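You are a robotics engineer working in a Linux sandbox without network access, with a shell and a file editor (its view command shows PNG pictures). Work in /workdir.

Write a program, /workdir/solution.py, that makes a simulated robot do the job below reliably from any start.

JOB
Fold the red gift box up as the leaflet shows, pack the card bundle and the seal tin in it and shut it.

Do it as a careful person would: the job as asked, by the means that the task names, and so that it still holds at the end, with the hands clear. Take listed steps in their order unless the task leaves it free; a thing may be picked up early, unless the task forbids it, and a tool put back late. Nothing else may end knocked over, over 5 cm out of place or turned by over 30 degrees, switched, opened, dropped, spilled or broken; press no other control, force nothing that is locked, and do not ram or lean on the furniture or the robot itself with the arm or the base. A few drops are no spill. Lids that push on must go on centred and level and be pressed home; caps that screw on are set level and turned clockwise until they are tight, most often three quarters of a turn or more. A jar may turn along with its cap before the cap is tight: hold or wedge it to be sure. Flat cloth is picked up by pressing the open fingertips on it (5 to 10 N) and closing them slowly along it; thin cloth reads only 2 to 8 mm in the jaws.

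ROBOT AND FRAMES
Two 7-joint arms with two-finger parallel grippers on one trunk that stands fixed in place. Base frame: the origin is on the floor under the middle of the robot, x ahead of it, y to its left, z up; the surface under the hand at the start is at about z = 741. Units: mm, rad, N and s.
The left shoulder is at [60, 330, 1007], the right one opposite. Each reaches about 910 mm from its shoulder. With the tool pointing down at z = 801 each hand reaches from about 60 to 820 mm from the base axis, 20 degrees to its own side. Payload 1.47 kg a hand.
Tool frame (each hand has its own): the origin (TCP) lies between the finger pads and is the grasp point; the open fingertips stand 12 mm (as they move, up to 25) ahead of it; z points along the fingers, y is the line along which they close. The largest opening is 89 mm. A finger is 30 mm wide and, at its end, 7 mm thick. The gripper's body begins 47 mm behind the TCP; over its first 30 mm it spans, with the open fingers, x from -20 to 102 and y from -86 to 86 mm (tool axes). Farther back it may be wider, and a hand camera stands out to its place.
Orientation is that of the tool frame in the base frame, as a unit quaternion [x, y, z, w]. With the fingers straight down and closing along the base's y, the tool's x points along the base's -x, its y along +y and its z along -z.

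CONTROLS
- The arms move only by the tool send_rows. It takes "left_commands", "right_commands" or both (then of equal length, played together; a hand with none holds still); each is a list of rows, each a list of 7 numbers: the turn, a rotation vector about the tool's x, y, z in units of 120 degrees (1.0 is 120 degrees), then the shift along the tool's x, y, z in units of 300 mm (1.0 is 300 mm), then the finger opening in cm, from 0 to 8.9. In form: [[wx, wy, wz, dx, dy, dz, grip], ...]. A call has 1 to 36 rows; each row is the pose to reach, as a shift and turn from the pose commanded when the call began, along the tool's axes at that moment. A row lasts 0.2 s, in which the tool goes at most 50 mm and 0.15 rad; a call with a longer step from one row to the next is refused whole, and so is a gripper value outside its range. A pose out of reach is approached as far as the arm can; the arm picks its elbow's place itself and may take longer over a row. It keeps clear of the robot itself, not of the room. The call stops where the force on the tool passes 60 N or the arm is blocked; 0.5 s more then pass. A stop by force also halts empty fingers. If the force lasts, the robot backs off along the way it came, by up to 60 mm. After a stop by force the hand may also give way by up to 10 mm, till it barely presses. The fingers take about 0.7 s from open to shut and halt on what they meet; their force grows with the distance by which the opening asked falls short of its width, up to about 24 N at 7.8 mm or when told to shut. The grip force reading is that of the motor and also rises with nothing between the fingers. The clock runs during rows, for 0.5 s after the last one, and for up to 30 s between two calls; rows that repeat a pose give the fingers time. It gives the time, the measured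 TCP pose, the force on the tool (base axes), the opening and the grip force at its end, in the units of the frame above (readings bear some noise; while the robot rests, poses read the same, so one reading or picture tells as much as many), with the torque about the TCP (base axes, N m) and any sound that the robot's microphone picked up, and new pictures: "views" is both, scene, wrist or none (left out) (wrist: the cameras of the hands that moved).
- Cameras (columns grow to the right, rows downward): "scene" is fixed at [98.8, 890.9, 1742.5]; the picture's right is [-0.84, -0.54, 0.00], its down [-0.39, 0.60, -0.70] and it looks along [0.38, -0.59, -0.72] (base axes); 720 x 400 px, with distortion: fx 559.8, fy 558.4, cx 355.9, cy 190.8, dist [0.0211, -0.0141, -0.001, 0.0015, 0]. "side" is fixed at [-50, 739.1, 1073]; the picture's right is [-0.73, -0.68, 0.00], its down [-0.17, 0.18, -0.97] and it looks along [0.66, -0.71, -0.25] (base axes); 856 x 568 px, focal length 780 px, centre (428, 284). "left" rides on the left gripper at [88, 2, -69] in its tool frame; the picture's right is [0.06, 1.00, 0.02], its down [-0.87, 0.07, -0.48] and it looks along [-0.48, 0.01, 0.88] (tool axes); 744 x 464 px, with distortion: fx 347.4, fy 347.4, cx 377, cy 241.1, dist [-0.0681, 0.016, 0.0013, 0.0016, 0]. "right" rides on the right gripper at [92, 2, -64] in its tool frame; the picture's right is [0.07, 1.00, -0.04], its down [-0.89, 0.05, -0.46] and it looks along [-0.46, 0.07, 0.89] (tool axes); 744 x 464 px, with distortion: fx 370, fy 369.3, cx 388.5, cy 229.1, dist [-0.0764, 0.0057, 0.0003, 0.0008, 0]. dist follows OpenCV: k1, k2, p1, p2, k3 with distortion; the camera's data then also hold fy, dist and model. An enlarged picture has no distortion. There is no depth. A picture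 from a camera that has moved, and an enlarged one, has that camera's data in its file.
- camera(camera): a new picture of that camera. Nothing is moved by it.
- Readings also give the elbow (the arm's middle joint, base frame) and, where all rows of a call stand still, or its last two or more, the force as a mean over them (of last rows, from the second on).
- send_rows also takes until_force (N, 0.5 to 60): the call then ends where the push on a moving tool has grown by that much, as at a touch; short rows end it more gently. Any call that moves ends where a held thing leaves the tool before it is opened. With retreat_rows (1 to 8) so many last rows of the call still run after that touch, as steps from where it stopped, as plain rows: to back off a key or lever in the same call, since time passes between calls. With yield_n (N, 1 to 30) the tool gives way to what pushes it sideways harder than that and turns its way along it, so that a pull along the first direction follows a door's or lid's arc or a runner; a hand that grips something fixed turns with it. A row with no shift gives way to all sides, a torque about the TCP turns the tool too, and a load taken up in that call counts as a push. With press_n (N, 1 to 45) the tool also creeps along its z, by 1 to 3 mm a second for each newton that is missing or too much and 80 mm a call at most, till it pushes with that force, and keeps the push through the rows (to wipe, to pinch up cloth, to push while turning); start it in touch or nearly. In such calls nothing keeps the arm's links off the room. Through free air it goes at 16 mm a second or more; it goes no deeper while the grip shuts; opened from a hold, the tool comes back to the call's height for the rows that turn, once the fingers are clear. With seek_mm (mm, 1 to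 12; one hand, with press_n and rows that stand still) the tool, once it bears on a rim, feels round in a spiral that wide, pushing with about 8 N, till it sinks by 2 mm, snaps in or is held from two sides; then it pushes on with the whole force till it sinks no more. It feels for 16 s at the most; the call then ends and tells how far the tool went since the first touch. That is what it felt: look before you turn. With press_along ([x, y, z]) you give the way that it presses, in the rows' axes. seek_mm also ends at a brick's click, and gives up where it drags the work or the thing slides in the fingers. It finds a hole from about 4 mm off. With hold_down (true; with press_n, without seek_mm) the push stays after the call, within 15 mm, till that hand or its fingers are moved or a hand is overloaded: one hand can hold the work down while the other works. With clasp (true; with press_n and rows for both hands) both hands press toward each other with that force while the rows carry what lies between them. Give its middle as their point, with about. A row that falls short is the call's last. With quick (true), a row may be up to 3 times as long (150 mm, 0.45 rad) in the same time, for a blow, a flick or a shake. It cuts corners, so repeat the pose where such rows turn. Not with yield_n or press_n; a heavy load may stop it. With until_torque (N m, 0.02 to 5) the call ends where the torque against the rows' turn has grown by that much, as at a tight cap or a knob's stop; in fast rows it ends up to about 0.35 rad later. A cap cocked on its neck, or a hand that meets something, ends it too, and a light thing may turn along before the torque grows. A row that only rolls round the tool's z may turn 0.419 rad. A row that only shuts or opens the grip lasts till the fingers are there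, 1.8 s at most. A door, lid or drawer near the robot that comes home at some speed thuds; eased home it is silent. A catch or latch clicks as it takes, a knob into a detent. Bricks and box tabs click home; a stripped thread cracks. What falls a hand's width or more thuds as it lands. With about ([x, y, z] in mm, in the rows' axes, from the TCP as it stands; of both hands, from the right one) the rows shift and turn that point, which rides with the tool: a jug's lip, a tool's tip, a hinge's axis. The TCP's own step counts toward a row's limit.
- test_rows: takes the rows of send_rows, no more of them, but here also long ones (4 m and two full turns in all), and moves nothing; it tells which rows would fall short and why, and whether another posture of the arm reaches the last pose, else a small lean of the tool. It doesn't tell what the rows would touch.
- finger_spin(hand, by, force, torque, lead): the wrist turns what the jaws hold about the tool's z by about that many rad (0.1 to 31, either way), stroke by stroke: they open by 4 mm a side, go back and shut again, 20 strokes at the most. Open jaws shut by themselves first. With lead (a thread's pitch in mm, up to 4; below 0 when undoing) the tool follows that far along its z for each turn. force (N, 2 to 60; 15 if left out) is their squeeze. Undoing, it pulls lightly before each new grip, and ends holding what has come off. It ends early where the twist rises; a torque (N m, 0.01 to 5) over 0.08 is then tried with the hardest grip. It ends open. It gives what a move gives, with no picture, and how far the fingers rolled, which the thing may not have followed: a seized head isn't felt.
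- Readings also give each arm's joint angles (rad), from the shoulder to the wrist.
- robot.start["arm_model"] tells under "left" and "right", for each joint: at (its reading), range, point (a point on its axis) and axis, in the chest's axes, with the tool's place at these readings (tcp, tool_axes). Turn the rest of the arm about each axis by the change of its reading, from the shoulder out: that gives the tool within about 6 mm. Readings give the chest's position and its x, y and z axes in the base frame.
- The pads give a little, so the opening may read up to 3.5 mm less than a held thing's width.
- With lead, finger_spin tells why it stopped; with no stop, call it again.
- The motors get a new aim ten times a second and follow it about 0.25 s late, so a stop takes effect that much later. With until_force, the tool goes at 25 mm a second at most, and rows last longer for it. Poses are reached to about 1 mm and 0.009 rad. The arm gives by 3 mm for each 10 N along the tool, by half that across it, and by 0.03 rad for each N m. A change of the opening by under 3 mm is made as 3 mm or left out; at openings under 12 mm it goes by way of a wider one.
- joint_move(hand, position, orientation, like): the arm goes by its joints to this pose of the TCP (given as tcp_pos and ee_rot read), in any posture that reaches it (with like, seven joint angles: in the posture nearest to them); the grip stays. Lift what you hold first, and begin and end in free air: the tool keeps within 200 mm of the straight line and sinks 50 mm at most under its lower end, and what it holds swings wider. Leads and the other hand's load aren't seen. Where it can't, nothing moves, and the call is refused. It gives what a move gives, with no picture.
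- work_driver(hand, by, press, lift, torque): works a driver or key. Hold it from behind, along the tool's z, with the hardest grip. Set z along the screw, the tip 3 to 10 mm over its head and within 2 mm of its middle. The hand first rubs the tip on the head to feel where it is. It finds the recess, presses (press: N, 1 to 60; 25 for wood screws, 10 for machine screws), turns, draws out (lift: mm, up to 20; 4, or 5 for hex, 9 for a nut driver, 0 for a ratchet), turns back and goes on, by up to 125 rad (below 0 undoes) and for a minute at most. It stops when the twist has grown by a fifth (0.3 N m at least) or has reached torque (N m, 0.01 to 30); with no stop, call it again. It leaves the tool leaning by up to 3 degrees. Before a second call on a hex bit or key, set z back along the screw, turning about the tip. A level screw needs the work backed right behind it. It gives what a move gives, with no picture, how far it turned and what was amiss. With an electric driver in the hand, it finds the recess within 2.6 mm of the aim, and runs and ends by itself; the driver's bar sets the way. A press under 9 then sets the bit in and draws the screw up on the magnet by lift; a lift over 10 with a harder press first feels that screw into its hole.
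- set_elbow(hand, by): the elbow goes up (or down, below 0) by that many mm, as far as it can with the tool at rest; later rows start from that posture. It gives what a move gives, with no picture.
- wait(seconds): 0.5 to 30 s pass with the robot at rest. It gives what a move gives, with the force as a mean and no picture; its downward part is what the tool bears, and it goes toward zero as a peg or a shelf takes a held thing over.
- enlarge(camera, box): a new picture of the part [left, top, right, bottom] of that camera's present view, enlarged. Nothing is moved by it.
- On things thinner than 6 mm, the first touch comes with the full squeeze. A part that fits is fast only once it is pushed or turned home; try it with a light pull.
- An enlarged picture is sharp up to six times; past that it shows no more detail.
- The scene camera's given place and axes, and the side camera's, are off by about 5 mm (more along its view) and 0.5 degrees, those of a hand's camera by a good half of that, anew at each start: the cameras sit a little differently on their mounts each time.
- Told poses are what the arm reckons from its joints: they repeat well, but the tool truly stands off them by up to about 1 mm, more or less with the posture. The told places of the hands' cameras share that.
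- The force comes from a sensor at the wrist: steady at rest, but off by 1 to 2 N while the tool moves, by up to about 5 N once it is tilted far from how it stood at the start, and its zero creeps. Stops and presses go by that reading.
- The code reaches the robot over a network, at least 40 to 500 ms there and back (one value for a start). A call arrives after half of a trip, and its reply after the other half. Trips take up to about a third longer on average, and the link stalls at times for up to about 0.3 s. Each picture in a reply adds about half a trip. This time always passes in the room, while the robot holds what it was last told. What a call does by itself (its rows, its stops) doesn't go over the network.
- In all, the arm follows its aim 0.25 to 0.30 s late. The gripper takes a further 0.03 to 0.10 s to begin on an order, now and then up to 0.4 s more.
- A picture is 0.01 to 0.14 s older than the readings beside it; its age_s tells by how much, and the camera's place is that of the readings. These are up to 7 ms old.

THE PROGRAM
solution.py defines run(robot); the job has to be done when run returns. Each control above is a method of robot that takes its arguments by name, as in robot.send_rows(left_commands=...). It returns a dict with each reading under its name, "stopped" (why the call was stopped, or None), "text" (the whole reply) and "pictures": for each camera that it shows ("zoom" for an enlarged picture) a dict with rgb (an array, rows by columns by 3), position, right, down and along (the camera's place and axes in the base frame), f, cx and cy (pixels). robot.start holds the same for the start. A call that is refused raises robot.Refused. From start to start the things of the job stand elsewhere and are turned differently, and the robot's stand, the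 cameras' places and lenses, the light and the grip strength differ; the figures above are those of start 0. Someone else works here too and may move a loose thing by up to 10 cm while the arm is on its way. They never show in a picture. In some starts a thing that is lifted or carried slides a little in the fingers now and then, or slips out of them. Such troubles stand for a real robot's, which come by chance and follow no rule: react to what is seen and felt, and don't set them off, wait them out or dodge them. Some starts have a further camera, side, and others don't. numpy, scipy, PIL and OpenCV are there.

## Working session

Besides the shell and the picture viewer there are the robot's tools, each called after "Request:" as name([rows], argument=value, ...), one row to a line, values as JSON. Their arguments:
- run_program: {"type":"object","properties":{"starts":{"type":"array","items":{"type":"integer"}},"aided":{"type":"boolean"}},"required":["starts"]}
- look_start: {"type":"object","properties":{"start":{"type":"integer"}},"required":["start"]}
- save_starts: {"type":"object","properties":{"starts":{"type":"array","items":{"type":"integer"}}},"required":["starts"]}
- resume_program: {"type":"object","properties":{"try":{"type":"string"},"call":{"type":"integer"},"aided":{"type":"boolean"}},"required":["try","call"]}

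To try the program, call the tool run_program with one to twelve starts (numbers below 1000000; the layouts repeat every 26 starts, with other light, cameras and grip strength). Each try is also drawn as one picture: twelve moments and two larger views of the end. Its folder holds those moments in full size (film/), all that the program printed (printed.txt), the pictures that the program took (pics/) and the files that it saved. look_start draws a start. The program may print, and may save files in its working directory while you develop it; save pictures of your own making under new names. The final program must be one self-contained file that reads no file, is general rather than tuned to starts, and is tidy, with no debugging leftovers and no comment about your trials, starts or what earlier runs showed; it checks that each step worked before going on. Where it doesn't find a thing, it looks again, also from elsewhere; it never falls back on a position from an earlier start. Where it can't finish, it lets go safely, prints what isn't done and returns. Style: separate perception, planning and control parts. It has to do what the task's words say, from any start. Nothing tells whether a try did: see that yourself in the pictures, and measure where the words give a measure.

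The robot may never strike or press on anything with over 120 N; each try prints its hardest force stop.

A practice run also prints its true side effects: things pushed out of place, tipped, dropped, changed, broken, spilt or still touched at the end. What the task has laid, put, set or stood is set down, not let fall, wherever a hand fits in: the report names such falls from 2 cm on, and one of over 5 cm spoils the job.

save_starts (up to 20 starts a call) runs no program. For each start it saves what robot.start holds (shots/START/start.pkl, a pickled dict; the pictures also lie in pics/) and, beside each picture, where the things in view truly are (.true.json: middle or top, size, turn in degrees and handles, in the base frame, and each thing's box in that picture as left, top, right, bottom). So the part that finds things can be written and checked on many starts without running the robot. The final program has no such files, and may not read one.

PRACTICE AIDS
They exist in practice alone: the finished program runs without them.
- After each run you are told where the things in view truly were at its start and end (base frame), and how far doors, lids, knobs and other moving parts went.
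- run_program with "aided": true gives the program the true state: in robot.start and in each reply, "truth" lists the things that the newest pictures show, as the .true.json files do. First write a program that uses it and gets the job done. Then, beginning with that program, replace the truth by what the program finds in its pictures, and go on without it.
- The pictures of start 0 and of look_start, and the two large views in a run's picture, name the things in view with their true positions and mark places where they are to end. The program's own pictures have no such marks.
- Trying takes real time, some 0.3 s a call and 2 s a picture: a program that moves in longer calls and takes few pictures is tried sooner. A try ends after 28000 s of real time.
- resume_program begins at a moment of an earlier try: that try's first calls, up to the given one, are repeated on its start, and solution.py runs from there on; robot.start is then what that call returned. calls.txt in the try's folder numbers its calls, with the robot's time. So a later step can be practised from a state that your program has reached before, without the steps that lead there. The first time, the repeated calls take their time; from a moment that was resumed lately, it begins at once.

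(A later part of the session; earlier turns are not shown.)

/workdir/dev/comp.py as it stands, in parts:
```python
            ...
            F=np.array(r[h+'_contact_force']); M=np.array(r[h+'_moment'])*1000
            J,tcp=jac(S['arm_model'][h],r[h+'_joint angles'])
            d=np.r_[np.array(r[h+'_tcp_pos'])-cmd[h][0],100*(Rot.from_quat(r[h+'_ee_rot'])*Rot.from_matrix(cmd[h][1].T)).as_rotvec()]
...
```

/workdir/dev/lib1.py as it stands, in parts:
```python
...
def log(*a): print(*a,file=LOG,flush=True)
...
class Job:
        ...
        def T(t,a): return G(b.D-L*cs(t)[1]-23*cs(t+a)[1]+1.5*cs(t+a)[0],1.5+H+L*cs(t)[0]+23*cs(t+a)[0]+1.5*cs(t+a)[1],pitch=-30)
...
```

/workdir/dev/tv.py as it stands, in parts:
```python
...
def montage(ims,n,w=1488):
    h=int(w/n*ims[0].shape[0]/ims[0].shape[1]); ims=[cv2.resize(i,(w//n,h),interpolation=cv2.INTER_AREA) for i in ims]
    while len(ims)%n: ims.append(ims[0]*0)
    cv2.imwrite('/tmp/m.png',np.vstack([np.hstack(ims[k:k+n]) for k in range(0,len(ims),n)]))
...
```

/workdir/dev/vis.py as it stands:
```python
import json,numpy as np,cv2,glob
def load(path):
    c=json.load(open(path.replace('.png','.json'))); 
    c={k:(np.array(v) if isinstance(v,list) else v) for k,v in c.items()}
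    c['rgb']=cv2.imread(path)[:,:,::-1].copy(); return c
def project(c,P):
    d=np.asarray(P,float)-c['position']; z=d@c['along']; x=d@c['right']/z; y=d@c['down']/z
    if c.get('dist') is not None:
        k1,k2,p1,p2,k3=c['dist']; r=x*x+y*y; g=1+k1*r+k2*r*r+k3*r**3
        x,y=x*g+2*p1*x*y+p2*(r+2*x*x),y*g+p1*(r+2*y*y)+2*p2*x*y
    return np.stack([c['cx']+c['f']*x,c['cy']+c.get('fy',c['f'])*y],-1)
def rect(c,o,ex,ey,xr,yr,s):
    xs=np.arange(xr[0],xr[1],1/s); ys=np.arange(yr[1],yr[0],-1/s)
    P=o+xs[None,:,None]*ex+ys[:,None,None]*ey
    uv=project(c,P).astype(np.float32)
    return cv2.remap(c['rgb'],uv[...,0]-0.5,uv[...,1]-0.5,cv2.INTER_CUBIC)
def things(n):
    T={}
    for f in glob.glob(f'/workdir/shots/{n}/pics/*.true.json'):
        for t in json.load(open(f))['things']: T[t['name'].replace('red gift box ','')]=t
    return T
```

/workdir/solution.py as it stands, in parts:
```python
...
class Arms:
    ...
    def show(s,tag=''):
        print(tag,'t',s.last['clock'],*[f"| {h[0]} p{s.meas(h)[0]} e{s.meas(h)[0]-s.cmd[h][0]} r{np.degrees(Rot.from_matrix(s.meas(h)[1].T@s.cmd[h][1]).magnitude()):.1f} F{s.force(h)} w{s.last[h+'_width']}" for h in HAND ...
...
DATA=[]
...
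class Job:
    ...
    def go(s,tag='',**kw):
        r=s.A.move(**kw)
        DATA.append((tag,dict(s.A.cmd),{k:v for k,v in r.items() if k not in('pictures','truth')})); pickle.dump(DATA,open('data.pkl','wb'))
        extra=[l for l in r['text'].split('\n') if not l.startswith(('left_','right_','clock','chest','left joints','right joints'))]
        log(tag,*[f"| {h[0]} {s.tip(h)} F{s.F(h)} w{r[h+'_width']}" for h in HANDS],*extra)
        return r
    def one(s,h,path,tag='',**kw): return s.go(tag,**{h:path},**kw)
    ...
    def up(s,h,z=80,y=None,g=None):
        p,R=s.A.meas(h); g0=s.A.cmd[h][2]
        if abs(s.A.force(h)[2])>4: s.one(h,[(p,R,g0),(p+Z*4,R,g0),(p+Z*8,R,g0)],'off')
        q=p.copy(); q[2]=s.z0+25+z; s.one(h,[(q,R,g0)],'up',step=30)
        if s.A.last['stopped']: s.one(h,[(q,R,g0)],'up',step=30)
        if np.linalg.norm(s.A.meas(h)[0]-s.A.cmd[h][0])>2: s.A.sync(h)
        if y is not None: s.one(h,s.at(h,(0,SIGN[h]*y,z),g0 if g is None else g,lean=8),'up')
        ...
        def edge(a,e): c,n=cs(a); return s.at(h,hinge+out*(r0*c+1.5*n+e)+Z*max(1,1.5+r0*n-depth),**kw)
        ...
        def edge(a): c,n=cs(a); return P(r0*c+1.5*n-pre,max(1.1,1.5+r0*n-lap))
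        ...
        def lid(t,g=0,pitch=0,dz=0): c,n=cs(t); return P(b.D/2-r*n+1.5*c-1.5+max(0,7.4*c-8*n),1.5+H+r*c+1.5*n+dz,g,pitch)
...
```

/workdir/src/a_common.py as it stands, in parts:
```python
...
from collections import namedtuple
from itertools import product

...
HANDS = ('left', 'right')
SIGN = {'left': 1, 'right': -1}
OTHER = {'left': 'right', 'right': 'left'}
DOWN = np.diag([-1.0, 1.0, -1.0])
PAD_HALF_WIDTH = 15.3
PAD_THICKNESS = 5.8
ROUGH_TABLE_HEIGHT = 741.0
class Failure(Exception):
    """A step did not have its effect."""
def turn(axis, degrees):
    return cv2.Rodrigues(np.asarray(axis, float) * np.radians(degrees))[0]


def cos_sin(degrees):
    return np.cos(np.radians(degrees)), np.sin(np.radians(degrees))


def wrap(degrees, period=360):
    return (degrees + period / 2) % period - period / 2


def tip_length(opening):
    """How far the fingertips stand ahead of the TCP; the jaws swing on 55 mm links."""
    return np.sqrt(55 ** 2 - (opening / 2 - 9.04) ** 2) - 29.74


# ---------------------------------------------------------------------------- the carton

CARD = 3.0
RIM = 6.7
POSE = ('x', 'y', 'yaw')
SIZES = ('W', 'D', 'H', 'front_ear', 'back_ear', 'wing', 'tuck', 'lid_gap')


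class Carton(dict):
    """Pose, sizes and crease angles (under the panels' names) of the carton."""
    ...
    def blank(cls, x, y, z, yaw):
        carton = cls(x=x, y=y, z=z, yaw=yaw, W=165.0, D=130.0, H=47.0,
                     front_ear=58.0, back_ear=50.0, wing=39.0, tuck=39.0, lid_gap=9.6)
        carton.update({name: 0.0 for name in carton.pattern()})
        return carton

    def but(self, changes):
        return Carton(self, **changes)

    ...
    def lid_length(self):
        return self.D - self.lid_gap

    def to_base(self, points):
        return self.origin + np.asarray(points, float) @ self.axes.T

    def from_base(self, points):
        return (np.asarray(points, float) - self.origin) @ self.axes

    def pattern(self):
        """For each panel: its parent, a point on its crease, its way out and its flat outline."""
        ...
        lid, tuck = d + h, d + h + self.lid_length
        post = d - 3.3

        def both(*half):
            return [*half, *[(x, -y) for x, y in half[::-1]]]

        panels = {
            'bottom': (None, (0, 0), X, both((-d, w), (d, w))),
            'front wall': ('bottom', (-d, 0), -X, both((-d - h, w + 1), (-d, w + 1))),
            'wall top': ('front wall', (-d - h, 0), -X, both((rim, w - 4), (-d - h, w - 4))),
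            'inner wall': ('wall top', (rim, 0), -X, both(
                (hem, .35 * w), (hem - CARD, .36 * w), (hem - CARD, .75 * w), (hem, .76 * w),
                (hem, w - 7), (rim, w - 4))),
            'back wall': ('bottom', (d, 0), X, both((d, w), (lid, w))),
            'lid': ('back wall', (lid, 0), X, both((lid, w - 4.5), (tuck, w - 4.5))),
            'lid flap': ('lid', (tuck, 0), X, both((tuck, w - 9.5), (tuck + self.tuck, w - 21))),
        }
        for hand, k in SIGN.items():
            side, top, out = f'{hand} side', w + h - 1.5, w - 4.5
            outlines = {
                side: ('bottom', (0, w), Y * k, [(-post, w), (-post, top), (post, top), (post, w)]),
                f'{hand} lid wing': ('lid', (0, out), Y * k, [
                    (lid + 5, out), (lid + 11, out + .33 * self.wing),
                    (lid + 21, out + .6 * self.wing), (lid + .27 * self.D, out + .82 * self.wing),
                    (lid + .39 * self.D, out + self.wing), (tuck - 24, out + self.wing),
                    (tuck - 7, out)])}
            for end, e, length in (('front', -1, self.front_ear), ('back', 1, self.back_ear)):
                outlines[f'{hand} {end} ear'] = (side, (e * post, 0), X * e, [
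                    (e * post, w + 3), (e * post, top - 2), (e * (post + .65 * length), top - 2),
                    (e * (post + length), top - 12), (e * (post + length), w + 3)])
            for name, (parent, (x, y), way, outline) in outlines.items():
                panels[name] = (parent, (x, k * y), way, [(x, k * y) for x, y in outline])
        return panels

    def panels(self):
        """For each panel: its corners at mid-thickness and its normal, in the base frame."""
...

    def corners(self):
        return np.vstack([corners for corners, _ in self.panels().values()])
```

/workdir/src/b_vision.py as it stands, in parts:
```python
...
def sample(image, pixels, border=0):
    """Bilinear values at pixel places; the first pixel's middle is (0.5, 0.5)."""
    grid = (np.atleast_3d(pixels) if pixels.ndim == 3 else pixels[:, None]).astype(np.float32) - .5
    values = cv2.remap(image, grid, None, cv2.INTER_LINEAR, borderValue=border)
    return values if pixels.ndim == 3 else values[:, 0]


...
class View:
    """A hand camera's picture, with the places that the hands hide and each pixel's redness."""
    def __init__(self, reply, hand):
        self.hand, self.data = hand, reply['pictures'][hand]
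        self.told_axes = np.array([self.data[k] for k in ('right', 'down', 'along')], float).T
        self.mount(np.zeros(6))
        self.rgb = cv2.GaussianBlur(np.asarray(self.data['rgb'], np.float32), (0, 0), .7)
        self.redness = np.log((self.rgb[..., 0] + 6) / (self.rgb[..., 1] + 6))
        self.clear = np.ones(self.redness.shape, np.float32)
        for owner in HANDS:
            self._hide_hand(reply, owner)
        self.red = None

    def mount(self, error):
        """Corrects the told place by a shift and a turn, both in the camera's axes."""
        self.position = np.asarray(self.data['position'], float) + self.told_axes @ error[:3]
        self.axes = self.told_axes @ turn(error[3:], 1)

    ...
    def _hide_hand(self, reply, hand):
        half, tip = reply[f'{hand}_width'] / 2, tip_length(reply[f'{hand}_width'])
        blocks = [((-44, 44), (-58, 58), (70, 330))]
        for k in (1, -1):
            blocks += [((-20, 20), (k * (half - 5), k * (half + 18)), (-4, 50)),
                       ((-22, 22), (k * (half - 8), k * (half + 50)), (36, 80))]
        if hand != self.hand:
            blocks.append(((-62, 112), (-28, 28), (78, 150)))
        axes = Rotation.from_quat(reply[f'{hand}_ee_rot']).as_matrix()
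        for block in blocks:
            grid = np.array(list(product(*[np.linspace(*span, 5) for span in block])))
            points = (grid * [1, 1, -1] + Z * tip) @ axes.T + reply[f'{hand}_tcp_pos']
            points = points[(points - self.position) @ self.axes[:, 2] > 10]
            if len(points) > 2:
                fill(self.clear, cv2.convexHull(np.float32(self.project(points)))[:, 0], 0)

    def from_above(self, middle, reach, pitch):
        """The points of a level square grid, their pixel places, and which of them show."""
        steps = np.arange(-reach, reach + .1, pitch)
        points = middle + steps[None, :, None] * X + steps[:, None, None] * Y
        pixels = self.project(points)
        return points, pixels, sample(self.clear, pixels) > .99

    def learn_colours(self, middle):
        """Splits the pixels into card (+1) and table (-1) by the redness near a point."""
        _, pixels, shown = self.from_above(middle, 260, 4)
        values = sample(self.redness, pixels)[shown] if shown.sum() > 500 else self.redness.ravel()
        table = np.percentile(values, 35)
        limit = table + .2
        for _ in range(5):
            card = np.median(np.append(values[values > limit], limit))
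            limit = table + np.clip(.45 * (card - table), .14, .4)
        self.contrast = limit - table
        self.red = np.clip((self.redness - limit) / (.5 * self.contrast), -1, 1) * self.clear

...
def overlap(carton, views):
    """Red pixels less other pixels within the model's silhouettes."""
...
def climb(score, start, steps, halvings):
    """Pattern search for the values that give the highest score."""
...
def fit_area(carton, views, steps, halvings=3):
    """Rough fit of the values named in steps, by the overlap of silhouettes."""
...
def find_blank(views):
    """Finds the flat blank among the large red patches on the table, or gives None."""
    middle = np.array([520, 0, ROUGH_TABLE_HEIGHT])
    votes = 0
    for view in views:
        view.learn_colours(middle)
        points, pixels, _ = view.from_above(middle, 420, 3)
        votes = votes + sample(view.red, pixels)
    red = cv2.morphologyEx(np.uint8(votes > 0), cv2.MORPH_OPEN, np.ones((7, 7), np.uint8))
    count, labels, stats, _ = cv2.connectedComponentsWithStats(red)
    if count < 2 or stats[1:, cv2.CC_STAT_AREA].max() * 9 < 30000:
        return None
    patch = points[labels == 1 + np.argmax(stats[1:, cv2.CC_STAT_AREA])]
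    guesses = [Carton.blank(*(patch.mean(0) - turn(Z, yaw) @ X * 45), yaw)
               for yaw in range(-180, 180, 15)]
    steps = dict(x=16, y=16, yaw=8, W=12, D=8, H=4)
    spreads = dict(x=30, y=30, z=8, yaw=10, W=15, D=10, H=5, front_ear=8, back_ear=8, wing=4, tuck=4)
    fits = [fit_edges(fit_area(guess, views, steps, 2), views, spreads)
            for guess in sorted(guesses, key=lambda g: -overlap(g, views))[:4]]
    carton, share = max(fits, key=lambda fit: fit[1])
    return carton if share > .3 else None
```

View /tmp/m.png

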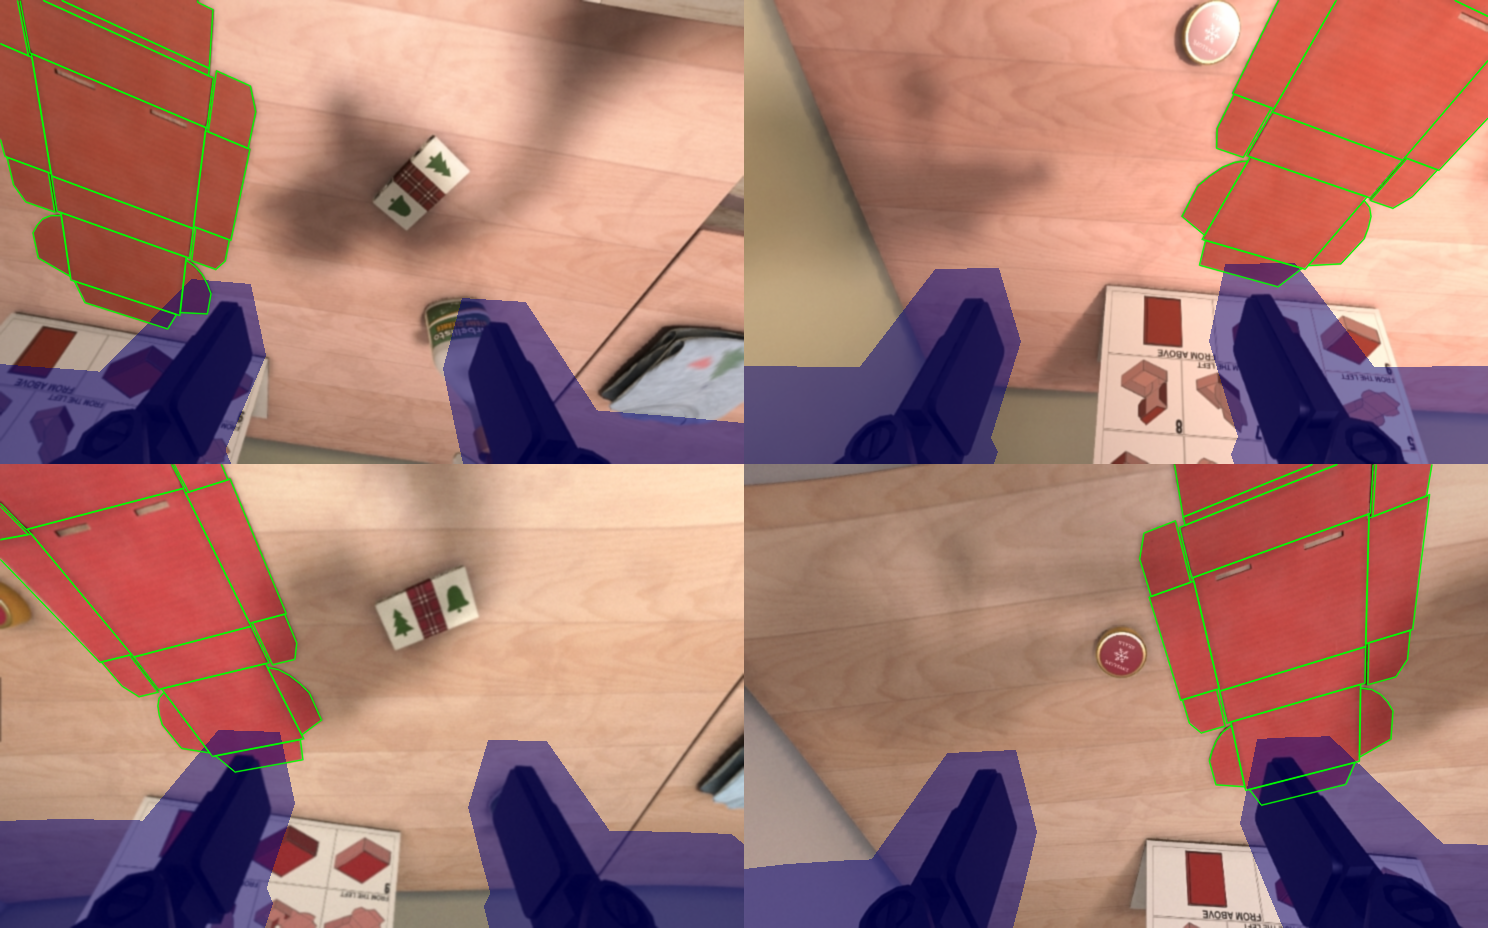

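```bash
cd /workdir; cat runs/*/log.txt runs/*/printed.txt | grep -o '\(stopped\|row [0-9]\|rows [0-9]\|left hand\|right hand\|the left\|the right\).*' | sed 's/[0-9.]\+/N/g' | sort | uniq -c | sort -rn | cut -c1-330 | head -20; python - <<'E'
import pickle,glob
seen=set()
for f in sorted(glob.glob('/workdir/runs/*/data.pkl')):
    for t,c,r in pickle.load(open(f,'rb')):
        if r['stopped'] or 'reach' in r['text']:
            k=(r['stopped'],[k for k in r if not k.startswith(('left_','right_'))][6:]); print(k)
E
```

```text
     30 stopped in row N (right hand): the held thing left the tool; the commanded pose is now the measured one
     13 stopped in row N (left hand): the held thing left the tool; the commanded pose is now the measured one
      4 left hand out of reach, approached as far as the arm can: row N (row N: the arm is stretched; short by N mm and N rad)
      3 stopped in row N (left hand): the force on the tool changed by as much as was asked; the commanded pose now lies on the row's line, as far along as the tool got
      2 stopped in row N (left hand): the force on the tool passed its limit at N N (the readings are from after the stop); the commanded pose is now the measured one
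      1 stopped': None, 'text': 'clock: N\nleft_tcp_pos: [N, N, N]\nleft_ee_rot: [N, N, -N, N]\nleft_contact_force: [N, N, N]\nleft_moment: [N, N, N]\nleft_width: N\nleft_gripper_force: N\nleft_joint angles: [N, -N, -N, N, -N, N, -N]\nleft_elbow: [N, N, N]\nright_tcp_pos: [N, -N, N]\nright_ee_rot: [N, N, N, N]\nright_contact_for
      1 stopped', 'text', 'clock', 'left_tcp_pos', 'left_ee_rot', 'left_contact_force', 'left_moment', 'left_width', 'left_gripper_force', 'left_joint angles', 'left_elbow', 'right_tcp_pos', 'right_ee_rot', 'right_contact_force', 'right_moment', 'right_width', 'right_gripper_force', 'right_joint angles', 'right_elbow', "left joi
      1 row N [ -N N  N] Fl [ N  N -N ] Fr [-N -N N]
      1 row N [ -N N    N] Fl [N N N] Fr [-N -N N]
      1 row N [ -N N    N ] Fl [ N  N -N] Fr [-N -N  N]
      1 left hand out of reach, approached as far as the arm can: row N (row N: the arm would meet the other arm; short by N mm and N rad)
('stopped in row 3 (left hand): the held thing left the tool; the commanded pose is now the measured one', ['stopped in row 3 (left hand)'])
('stopped in row 3 (right hand): the held thing left the tool; the commanded pose is now the measured one', ['stopped in row 3 (right hand)'])
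('stopped in row 3 (right hand): the held thing left the tool; the commanded pose is now the measured one', ['stopped in row 3 (right hand)'])
(None, ['chest axes'])
(None, ['chest axes'])
(None, ['chest axes'])
('stopped in row 3 (left hand): the held thing left the tool; the commanded pose is now the measured one', ['stopped in row 3 (left hand)'])
('stopped in row 3 (right hand): the held thing left the tool; the commanded pose is now the measured one', ['stopped in row 3 (right hand)'])
('stopped in row 3 (right hand): the held thing left the tool; the commanded pose is now the measured one', ['stopped in row 3 (right hand)'])
('stopped in row 3 (left hand): the held thing left the tool; the commanded pose is now the measured one', ['stopped in row 3 (left hand)'])
```

```bash
cd /workdir; python - <<'E'
s=open('src/a_common.py').read()
s=s.replace("""POSE = ('x', 'y', 'yaw')
SIZES = ('W', 'D', 'H', 'front_ear', 'back_ear', 'wing', 'tuck', 'lid_gap')
""","")
s=s.replace("""H=47.0,
                     front_ear=58.0, back_ear=50.0, wing=39.0, tuck=39.0, lid_gap=9.6)""","H=47.0)")
s=s.replace("""        return self.D - self.lid_gap
""","""        return self.D - RIM - CARD

    @property
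    def flap(self):
        \"\"\"Height of the lid's wings and of its tuck flap.\"\"\"
        return self.H - 9.5
""")
s=s.replace("self.wing","self.flap").replace("self.tuck","self.flap").replace("self.front_ear",".358 * self.W").replace("self.back_ear","h + 6.5")
open('src/a_common.py','w').write(s)
s=open('src/b_vision.py').read()
s=s.replace(", front_ear=8, back_ear=8, wing=4, tuck=4","")
s+='''Item = namedtuple('Item', 'name top yaw width score')
ITEM_HEIGHT = 17.0
BUNDLE_ASPECT = 1.8


def item_length(item):
    return item.width * (BUNDLE_ASPECT if item.name == 'card bundle' else 1)


def item_pattern(name):
    """For unit width: points and normals of the top's edges, and points of red and of not red."""
    if name == 'seal tin':
        ring = np.stack(cos_sin(np.arange(0, 360, 10)), 1)
        return ring * .5, ring, ring[::3] * .33, ring[::3] * .7
    half = BUNDLE_ASPECT / 2
    edges = [(x, y, 0, 1) for x in np.linspace(-.8, .8, 11) for y in (-.5, .5)]
    edges += [(x, y, 1, 0) for x in (-half, -.27, .27, half) for y in np.linspace(-.4, .4, 5)]
    return (*np.hsplit(np.array(edges), 2), np.array(list(product((-.15, 0, .15), (-.3, -.1, .1, .3)))),
            np.array(list(product((-.78, -.42, .42, .78), (-.36, 0, .36)))))


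def find_item(name, view, middle, reach, allowed=None):
    """The best match of the tin's round top or the bundle's banded top near a point, or None."""
    points, pixels, shown = view.from_above(middle, reach + 56, 1)
    picture = np.log(sample(view.rgb, pixels) + 25)
    red = np.clip((sample(view.redness, pixels) - view.table) / .3, 0, 1) * shown
    shown = cv2.erode(np.uint8(shown), np.ones((9, 9), np.uint8))
    edge_points, edge_normals, reds, others = item_pattern(name)

    def edge_field(blur, level):
        smooth = cv2.GaussianBlur(picture, (0, 0), blur)
        gy, gx = np.gradient(smooth, axis=(0, 1))
        field = np.stack([(gx * gx).mean(2), 2 * (gx * gy).mean(2), (gy * gy).mean(2)], 2)
        return field * (shown / (field[..., 0] + field[..., 2] + level ** 2))[..., None]

    def scores(field, places, yaw, width):
        axes = turn(Z, yaw)[:2, :2].T
        nx, ny = (edge_normals @ axes).T
        spots = [places[:, None] + .5 + width * p @ axes for p in (edge_points, reds, others)]
        outline = (sample(field, spots[0]) * np.stack([nx * nx, nx * ny, ny * ny], 1)).sum(2).mean(1)
        return outline + .5 * (sample(red, spots[1]).mean(1) - sample(red, spots[2]).mean(1))

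    places = np.array(list(product(range(56, len(shown) - 56, 3), repeat=2)))
    places = places[shown[places[:, 1], places[:, 0]] > 0]
    if allowed:
        places = places[allowed(points[places[:, 1], places[:, 0]])]
    coarse, fine = edge_field(2, .025), edge_field(.9, .08)
    busy = cv2.blur(coarse[..., 0] + coarse[..., 2], (61, 61))
    places = places[busy[places[:, 1], places[:, 0]] > .2][:30000]
    if not len(places):
        return None
    trials = []
    for yaw, width in product([0] if name == 'seal tin' else range(0, 180, 9), (46, 50, 54)):
        values = scores(coarse, places, yaw, width)
        trials.append((values.max(), *places[values.argmax()], yaw, width))
    score, *start = max(trials)
    (x, y, yaw, width), _ = climb(lambda v: scores(fine, v[None, :2], *v[2:])[0], start, (2, 2, 3, 2), 2)
    return Item(name, points[0, 0] + (x, y, 0), yaw, width, score) if score > .5 else None


'''
s=s.replace("""        self.contrast = limit - table
""","""        self.table, self.contrast = table, limit - table
""").replace("self.red = None","self.table = self.contrast = self.red = None")
open('src/b_vision.py','w').write(s)
E
cat > /tmp/ti.py <<'E'
import sys; sys.path.insert(0,'dev')
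from tv import *
for n in sorted(map(int,os.listdir('shots')),key=lambda n:(n%26,n)):
    S=pickle.load(open(f'shots/{n}/start.pkl','rb')); T=things(n); t=time.time(); out=[]
    for h,name,other in (('left','card bundle','seal tin'),('right','seal tin','card bundle')):
        v=View(S,h); b=T['red gift box']; v.learn_colours(np.array(b['centre'])); it=T[name]
        m=np.array([520,SIGN[h]*220,b['foot_top_z'][0]+17.])
        i=find_item(name,v,m,260); j=find_item(other,v,m,260); k=find_item(name,v,m,260,lambda p:np.linalg.norm(p-it['centre'],axis=1)>60)
        out+=[np.array([*(i.top-it['centre'])[:2],wrap(i.yaw-it['yaw'],180)*(h=='left'),i.width-it['size'][1]]) if i else None,*[round(float(q.score),2) if q else None for q in (i,j,k)],'|']
    print(n,*out,round(time.time()-t,1))
E
python /tmp/ti.py
```

```text
0 [ 6.  -3.  -0.2  0. ] 1.16 0.85 0.62 | [ 4. -3. -0. -3.] 1.31 0.74 0.74 | 1.3
26 [-1.   4.5 -0.2  1. ] 1.05 0.83 0.63 | [ 1.5 -2.5 -0.  -3. ] 1.23 0.71 0.79 | 1.2
1 [-0.5  0.5  0.  -0.5] 1.07 0.77 0.66 | [ 0.   6.   0.  -1.5] 1.32 0.76 0.75 | 1.7
27 [3.5 2.5 0.  1. ] 1.22 0.86 0.54 | [ 0.   3.   0.  -0.5] 1.34 0.72 0.77 | 1.6
2 [ 1.5  5.5 -0.2  0. ] 1.2 0.81 None | [ 6.  -1.5 -0.  -4.5] 1.29 0.73 0.71 | 1.3
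28 [-1.   3.   0.5  0.5] 1.1 0.81 None | [ 4.   0.5 -0.  -5. ] 1.3 0.73 0.74 | 1.2
54 [ 0.5 -3.  -0.2 -1. ] 1.18 0.82 None | [ 3.  -4.5 -0.   0.5] 1.33 0.76 0.73 | 1.2
3 [-4.  -1.5  0.   1. ] 1.17 0.76 0.66 | [ 5.  -0.5  0.  -5.5] 1.34 0.73 0.71 | 2.4
29 [-1.   2.   0.   0.5] 1.19 0.81 0.63 | [-0.5 -2.   0.  -5.5] 1.32 0.72 0.76 | 1.5
55 [-130.5  -69.    25.5   -5.5] 0.69 0.78 0.69 | [ 0.   0.5  0.  -5. ] 1.27 0.67 0.68 | 1.7
4 [ 3.5  2.5  0.2 -0.5] 1.25 0.82 0.58 | [ 3.5 -1.   0.  -4. ] 1.14 0.68 0.78 | 1.3
30 [ 0.5  2.   0.2 -0.5] 1.08 0.81 0.62 | [-1.   0.   0.  -3.5] 1.12 0.66 0.77 | 1.4
5 [ 1.  -0.5  0.5  0. ] 1.26 0.84 None | [-4.   2.  -0.  -3.5] 1.26 0.75 0.7 | 1.5
31 [0.5 2.5 0.5 0. ] 1.24 0.85 0.57 | [ 2.   2.5 -0.  -3. ] 1.28 0.73 0.66 | 1.2
6 [ 0.5  5.  -0.5  0.5] 1.21 0.85 0.6 | [-0.5  3.5 -0.  -7.5] 1.38 0.69 0.7 | 1.7
32 [1.5 4.5 0.2 0.5] 1.25 0.84 0.59 | [-3.5  1.5 -0.  -8. ] 1.32 0.71 0.68 | 1.3
7 [ 0.5  4.  -0.2  0. ] 1.13 0.79 0.64 | [161. 236.  -0.  -1.] 0.8 0.56 0.8 | 1.3
33 [ 3.   3.  -0.2 -0.5] 1.15 0.82 0.6 | [ 5.5 -0.5 -0.  -5.5] 1.38 0.79 0.73 | 1.6
59 [-3.   0.5  0.5 -1.5] 1.16 0.84 0.63 | [ 1.  2. -0. -5.] 1.33 0.73 0.72 | 1.8
8 [4.5 2.  0.2 0. ] 1.24 0.85 0.61 | [ 2.  4. -0. -4.] 1.19 0.63 0.7 | 1.6
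34 [-1.   2.5  0.2 -0.5] 1.29 0.84 0.59 | [-1.  4. -0. -3.] 1.24 0.7 0.7 | 1.7
9 [0.5 0.  0.8 0. ] 1.23 0.85 0.6 | [-2. -2. -0. -3.] 1.25 0.71 0.89 | 1.5
35 [4.  2.  0.8 0. ] 1.08 0.84 0.52 | [ 3.5  3.5 -0.  -3. ] 1.22 0.68 0.89 | 1.4
61 [-1.  -1.   0.8  0.5] 1.26 0.83 0.62 | [-1.5  0.5 -0.  -3. ] 1.26 0.72 0.88 | 1.7
10 [ 0.   3.5  0.5 -0.5] 1.16 0.82 0.63 | [ 5.5 -5.  -0.  -4. ] 1.33 0.68 0.7 | 1.7
36 [-2.   1.   0.5 -1. ] 1.1 0.84 0.63 | [ 3. -3. -0. -6.] 1.39 0.72 0.79 | 1.8
62 [ 1.   1.5  0.5 -0.5] 1.12 0.83 0.63 | [ 7.  -6.5 -0.  -3.5] 1.34 0.71 0.75 | 1.9
11 [-1.   6.   0.8  0. ] 1.37 0.86 0.59 | [-2.   1.   0.  -4.5] 1.23 0.73 0.68 | 2.0
37 [ 2.  -2.5  0.8 -0.5] 1.35 0.81 None | [ 1.  1.  0. -2.] 0.87 0.66 0.65 | 1.6
63 [ 348.  -264.5  -14.2   -4.5] 0.7 0.81 0.7 | [143.5  93.5   0.  -12. ] 0.7 0.63 0.7 | 1.1
12 [0.  2.  0.2 0.5] 1.29 0.84 None | [ 2.5 -3.  -0.  -5. ] 1.25 0.74 0.68 | 1.1
38 [-2.5  5.   0.2  0.5] 1.31 0.79 0.62 | [-2.   3.  -0.  -0.5] 1.01 0.53 0.69 | 1.0
64 [-1.  -0.5  0.2 -0.5] 1.31 0.85 0.63 | [ 1.  2. -0. -3.] 1.34 0.78 0.75 | 1.5
```

```bash
cd /workdir; cat > /tmp/x.py <<'E'
import sys; sys.path.insert(0,'dev')
from tv import *
montage([cv2.imread(f'shots/{n}/pics/000_{h}.png') for n,h in ((55,'left'),(63,'left'),(63,'right'),(37,'right'),(37,'left'),(38,'right'))],3)
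E
python /tmp/x.py
```

```text
(no output)
```

View /tmp/m.png

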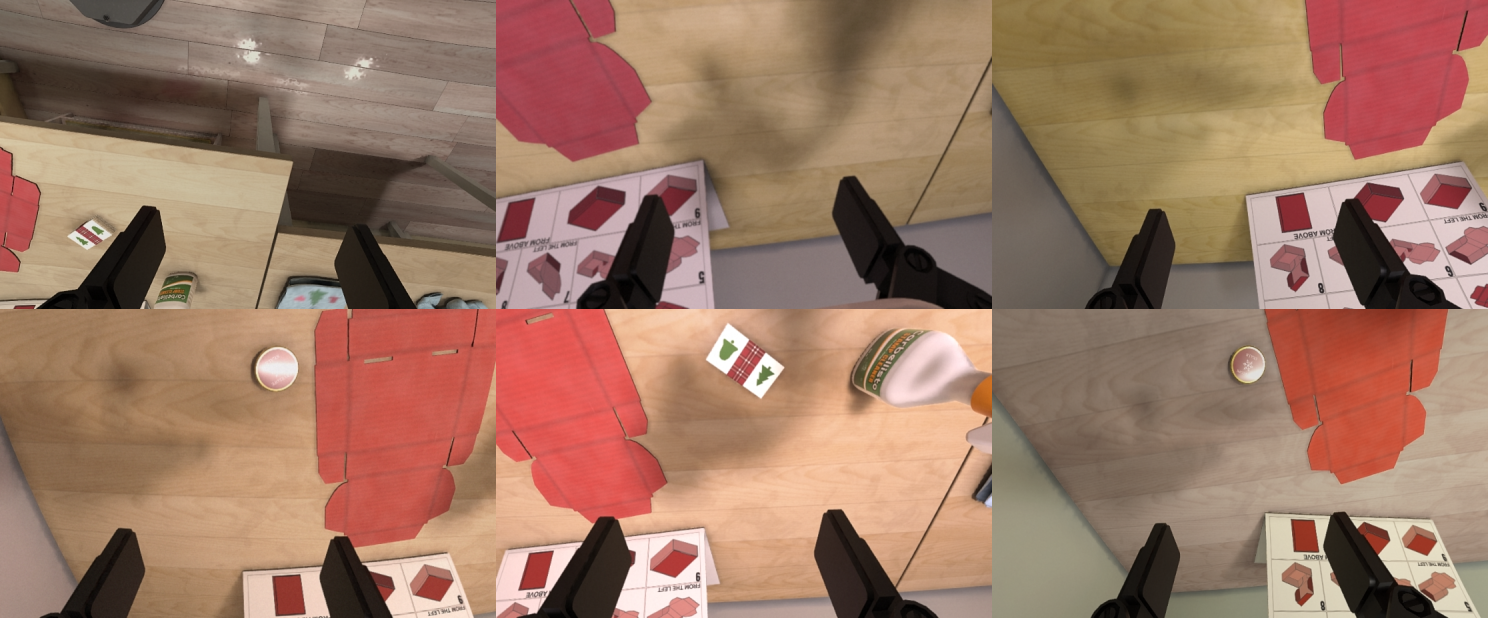

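```bash
cd /workdir; python - <<'E'
import pickle,os,numpy as np
P=np.array([[*S['left_tcp_pos'],*S['right_tcp_pos'],S['left_joint angles'][6],S['right_joint angles'][6],S['left_ee_rot'][0],S['right_ee_rot'][0]] for S in (pickle.load(open(f'shots/{n}/start.pkl','rb')) for n in os.listdir('shots'))])
np.set_printoptions(precision=2,suppress=True,linewidth=200); print(P.min(0),P.max(0),sep='\n')
s=open('src/a_common.py').read()
s=s.replace('''

# ---------------------------------------------------------------------------- the carton
''','''

def hand_blocks(opening):
    """Blocks that hold the hand, as (low, high) corners in the tool frame; its camera is last."""
    half, blocks = opening / 2, []
    for k in (1, -1):
        blocks += [((-18, k * (half - 3), 2), (18, k * (half + 15), -50)),
                   ((-20, k * (half - 6), -46), (20, k * (half + 48), -80))]
    blocks += [((-42, -55, -70), (42, 55, -330)), ((-60, -26, -80), (108, 26, -148))]
    return np.sort(blocks, 1) + Z * tip_length(opening)


# ---------------------------------------------------------------------------- the carton
''')
s=s.replace('''    def corners(self):
        return np.vstack([corners for corners, _ in self.panels().values()])
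''','''    def edge_points(self):
        """Points along all edges and creases, in the base frame."""
        return np.vstack([np.linspace(corners, np.roll(corners, 1, 0), 16).reshape(-1, 3)
                          for corners, _ in self.panels().values()])
''')
open('src/a_common.py','w').write(s)
s=open('src/b_vision.py').read()
a=s.index("        half, tip = reply"); b=s.index("            points = points[(points - self.position)")
s=s[:a]+'''        blocks = hand_blocks(reply[f'{hand}_width'])
        axes = Rotation.from_quat(reply[f'{hand}_ee_rot']).as_matrix()
        for block in blocks[:-1] if hand == self.hand else blocks:
            points = np.array(list(product(*np.linspace(*block, 5).T))) @ axes.T + reply[f'{hand}_tcp_pos']
'''+s[b:]
s=s.replace("def find_item(name, view, middle, reach, allowed=None):","def find_item(name, view, middle, reach, least=.95):").replace("score > .5 else","score > least else")
s=s.replace("""    if allowed:
        places = places[allowed(points[places[:, 1], places[:, 0]])]
""","")
s=s.replace('''Item = namedtuple(''','''def track(carton, views, unsure=(), loose=()):
    """Finds the carton again, and the angles of its unsure (any) and loose (small change) creases.

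    Gives None if the pictures don't show it.
    """
    spreads = dict(x=20, y=20, yaw=8, **{name: 8 for name in (*loose, *unsure)})
    best, best_share = None, .45
    for shift, yaw in ((12, 0), (64, 0), (64, 35), (64, -35)):
        guess = carton.but({'yaw': carton.yaw + yaw})
        guess = fit_area(guess, views, dict(x=shift, y=shift, yaw=shift / 4), 2 if shift < 20 else 4)
        for name in unsure:
            guess = max((guess.but({name: angle}) for angle in range(0, 121, 6)),
                        key=lambda trial: overlap(trial, views) - 2 * abs(trial[name] - carton[name]))
        guess, share = fit_edges(guess, views, spreads)
        if share > best_share:
            best, best_share = guess, share
        if share > .7:
            break
    return best


Item = namedtuple(''')
open('src/b_vision.py','w').write(s)
E
cat > src/c_plan.py <<'E'
# ---------------------------------------------------------------------------- planning

Pose = namedtuple('Pose', 'position axes opening')
Flap = namedtuple('Flap', 'crease length yaw')
SHOULDER = np.array([60.0, 330.0])
EASY_REACH = 695


def upright(hand, tip, heading, opening):
    """Fingers down. The camera is toward the robot at heading 0, inward at 90, outward at 270."""
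    return Pose(np.asarray(tip, float) + Z * tip_length(opening),
                turn(Z, SIGN[hand] * heading) @ DOWN, opening)


def shifted(pose, shift):
    return pose._replace(position=pose.position + shift)


def clearance(pose, points):
    """The least distance between the hand and the points."""
    local = ((points - pose.position) @ pose.axes)[:, None]
    blocks = hand_blocks(pose.opening)
    return np.linalg.norm(local - np.clip(local, blocks[:, 0], blocks[:, 1]), axis=2).min()


def footprint(item):
    """Points round the item's top, in the base frame."""
    outline = item_pattern(item.name)[0] * item.width
    return item.top + outline @ turn(Z, item.yaw)[:, :2].T


def free_lane(carton, items):
    """The y nearest to the robot's middle at which the blank leaves room for fingers at both sides."""
    half, low, high = carton.W / 2 + carton.H + 46, -45, 45
    for item in items:
        ys = footprint(item)[:, 1]
        if carton.from_base(item.top)[1] > 0:
            high = min(high, ys.min() - half)
        else:
            low = max(low, ys.max() + half)
    return np.clip(np.clip(0, low, high) if low < high else (low + high) / 2, -45, 45)


def choose_grasp(hand, item, obstacles):
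    """The heading and opening that keep the hand clearest, with its camera best away from the robot."""
    if item.name == 'seal tin':
        headings = np.arange(90, 271, 15)
    else:
        headings = [h for h in SIGN[hand] * item.yaw % 180 + np.array([0, 180]) if h < 285]

    def merit(grasp):
        room = clearance(upright(hand, item.top - Z * 11, *grasp), obstacles)
        return min(room, 20) - abs(grasp[0] - 200) / 100 + grasp[1] / 20

    return max(product(headings, item.width + np.array([10, 18, 28])), key=merit)


class Planner:
    """Paths of one hand in the carton's frame, with y and turns mirrored for the right hand.

    Unturned, the fingers point down and close along x, with the camera on the hand's own side.
    """

    def __init__(self, carton, hand):
        self.carton, self.sign = carton, SIGN[hand]
        self.w, self.d, self.h = carton.W / 2, carton.D / 2, carton.H

    def way(self, vector):
        return self.carton.axes @ (np.asarray(vector, float) * (1, self.sign, 1))

    def at(self, point, opening=0, spot=(0, 0), lean=0, pitch=0, yaw=0):
        """The pose that puts a spot of the fingertips' plane on a point."""
        k = self.sign
        frame = self.carton.axes @ turn(Z, k * yaw) @ turn(Y, pitch) @ turn(X, -k * lean)
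        to_tcp = frame @ (-spot[0], -k * spot[1], tip_length(opening))
        return Pose(self.carton.origin + self.way(point) + to_tcp, frame @ turn(Z, -90 * k) @ DOWN, opening)

    def lookout(self, x):
        pose = self.at((x, 74, 225))
        return shifted(pose, X * (np.clip(pose.position[0], 340, 610) - pose.position[0]))

    def hold(self, x, y):
        """On a flat panel, leaning outward to leave the middle to the other hand."""
        return self.at((x, y, CARD), spot=(0, PAD_HALF_WIDTH), lean=15)

    def side(self):
        return Flap((0, self.w), self.h - CARD / 2, 0)

    def wing(self):
        return Flap((self.d + self.h + .62 * self.carton.lid_length, self.w - 4.5), self.carton.flap, 0)

    def tuck(self):
        return Flap((self.d + self.h + self.carton.lid_length, self.w - 38), self.carton.flap, -90)

    def outward(self, flap):
        return self.way(turn(Z, flap.yaw) @ Y)

    def beside(self, flap, out, height):
        """The shut fingers' narrow side faces the crease, so far out from it."""
        point = np.array([*flap.crease, height]) + turn(Z, flap.yaw) @ Y * out
        return self.at(point, spot=(0, -PAD_HALF_WIDTH), yaw=flap.yaw)

    def on_end(self, flap, angle):
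        c, s = cos_sin(angle)
        return self.beside(flap, flap.length * c + s, 1.9 + flap.length * s - c)

    def fold(self, flap, angle):
        """From under a flap that stands a little open to the given angle, and the way back."""
        lap = 9
        radius = flap.length - lap

        def under(a):
            c, s = cos_sin(a)
            return self.beside(flap, flap.length * c + 1.5 * s - 4, max(1.8, 1.5 + flap.length * s - lap))

        def over(a, r):
            c, s = cos_sin(a)
            return self.beside(flap, r * c - s, 1.5 + r * s - .5 * c)

        there = [self.beside(flap, flap.length + 7, z) for z in (12, 5, 1.8)]
        there += [under(a) for a in np.linspace(8, 85, 12)]
        there += [over(a, radius) for a in np.linspace(95, angle, int(angle - 95) // 12 + 2)]
        back = [over(a, radius) for a in np.linspace(angle, .4 * angle, 7)]
        return there, back + [over(.4 * angle, flap.length + 25)]

    def ear(self, end, angle):
        """Round the outside of the front (-1) or back (1) ear, and the way back."""
        def behind(a, z):
            c, s = cos_sin(a)
            stand_off = 1.5 + max(PAD_HALF_WIDTH * abs(c) + PAD_THICKNESS * abs(s), 8 * abs(c) + 13.2 * abs(s))
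            return self.at((end * (self.d - 3.3 + 35 * c + stand_off * s), self.w - 35 * s + stand_off * c, z), lean=3)

        there = [behind(-35, 75), behind(-35, 20)] + [behind(a, 10) for a in np.linspace(-15, angle, 14)]
        return there, [behind(a, 10) for a in np.linspace(angle, 50, 8)] + [behind(50, 75)]

    def on_front_edge(self, angle, out=0):
        """Against the side edge of the inner wall, while the whole front swings up."""
        c, s = cos_sin(angle)
        radius = 2 * self.h - 12
        return self.at((-self.d - radius * c - s, self.w - 6 + out, 1.9 + radius * s - c),
                       spot=(PAD_THICKNESS, -PAD_HALF_WIDTH))

    def astride(self, z, outer, inner):
        """The pads' faces stand so far behind the front crease; the hand leans off the other one."""
        return self.at((-self.d + (outer + inner) / 2, self.w - 20, z), max(0, inner - outer),
                       spot=(0, PAD_HALF_WIDTH), lean=11)

    def roll(self):
        """The rear finger raises the front wall and rolls the inner wall over the ears."""
        gap, radius = 44, self.h - 10

        def rear(x, z, opening):
            return self.astride(z, x - PAD_THICKNESS - opening, x - PAD_THICKNESS)

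        def rising(a):
            c, s = cos_sin(a)
            return rear(-(2 * self.h + 6) * c - 9.5, (2 * self.h + 6) * s - 12, np.interp(a, (40, 75), (0, gap)))

        def rolling(a):
            c, s = cos_sin(a)
            off = 1.5 + max(0, 7.4 * s + 8 * c)
            return rear(-radius * c - off * s, self.h + 6 + radius * s - off * c, gap)

        def dipping(a):
            c, s = cos_sin(a)
            r = radius - 9
            return self.astride(self.h + 1.5 - r * s - 2 * c, np.interp(a, (20, 35), (-8, -1.5)), RIM + r * c + 1.5 * s)

        return ([shifted(rising(22), Z * 100)] + [rising(a) for a in np.linspace(22, 85, 8)],
                [rolling(a) for a in range(95, 181, 10)], [dipping(a) for a in range(0, 66, 5)])

    def pinch(self, z, opening):
        return self.at((-self.d + RIM / 2, 0, z), opening)

    def scoop(self, edge, angle, out=0):
        """The slanted shut fingers carry the lid's edge at y = edge round the back crease."""
        c, s = cos_sin(angle)
        radius = self.h + .64 * self.carton.lid_length
        return self.at((self.d + radius * c + 1.5 * s + 12, edge - 12 + out, max(19, radius * s - 27)),
                       pitch=-43, yaw=-90)

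    def on_open_lid(self, angle):
        c, s = cos_sin(angle)
        radius = self.h + .7 * self.carton.lid_length
        return self.at((self.d + radius * c - 1.5 * s, self.w - 30, 1.5 + radius * s + 1.5 * c),
                       spot=(PAD_THICKNESS, PAD_HALF_WIDTH), lean=15)

    def before_front(self, x, z, lean=35):
        """Both fingertips point at the front wall from the robot's side; x counts from its crease."""
        return self.at((x - self.d, 0, z), 76, (0, -PAD_HALF_WIDTH), lean=lean, yaw=-270)

    @property
    def lid_span(self):
        return min(80, self.carton.lid_length - 45)

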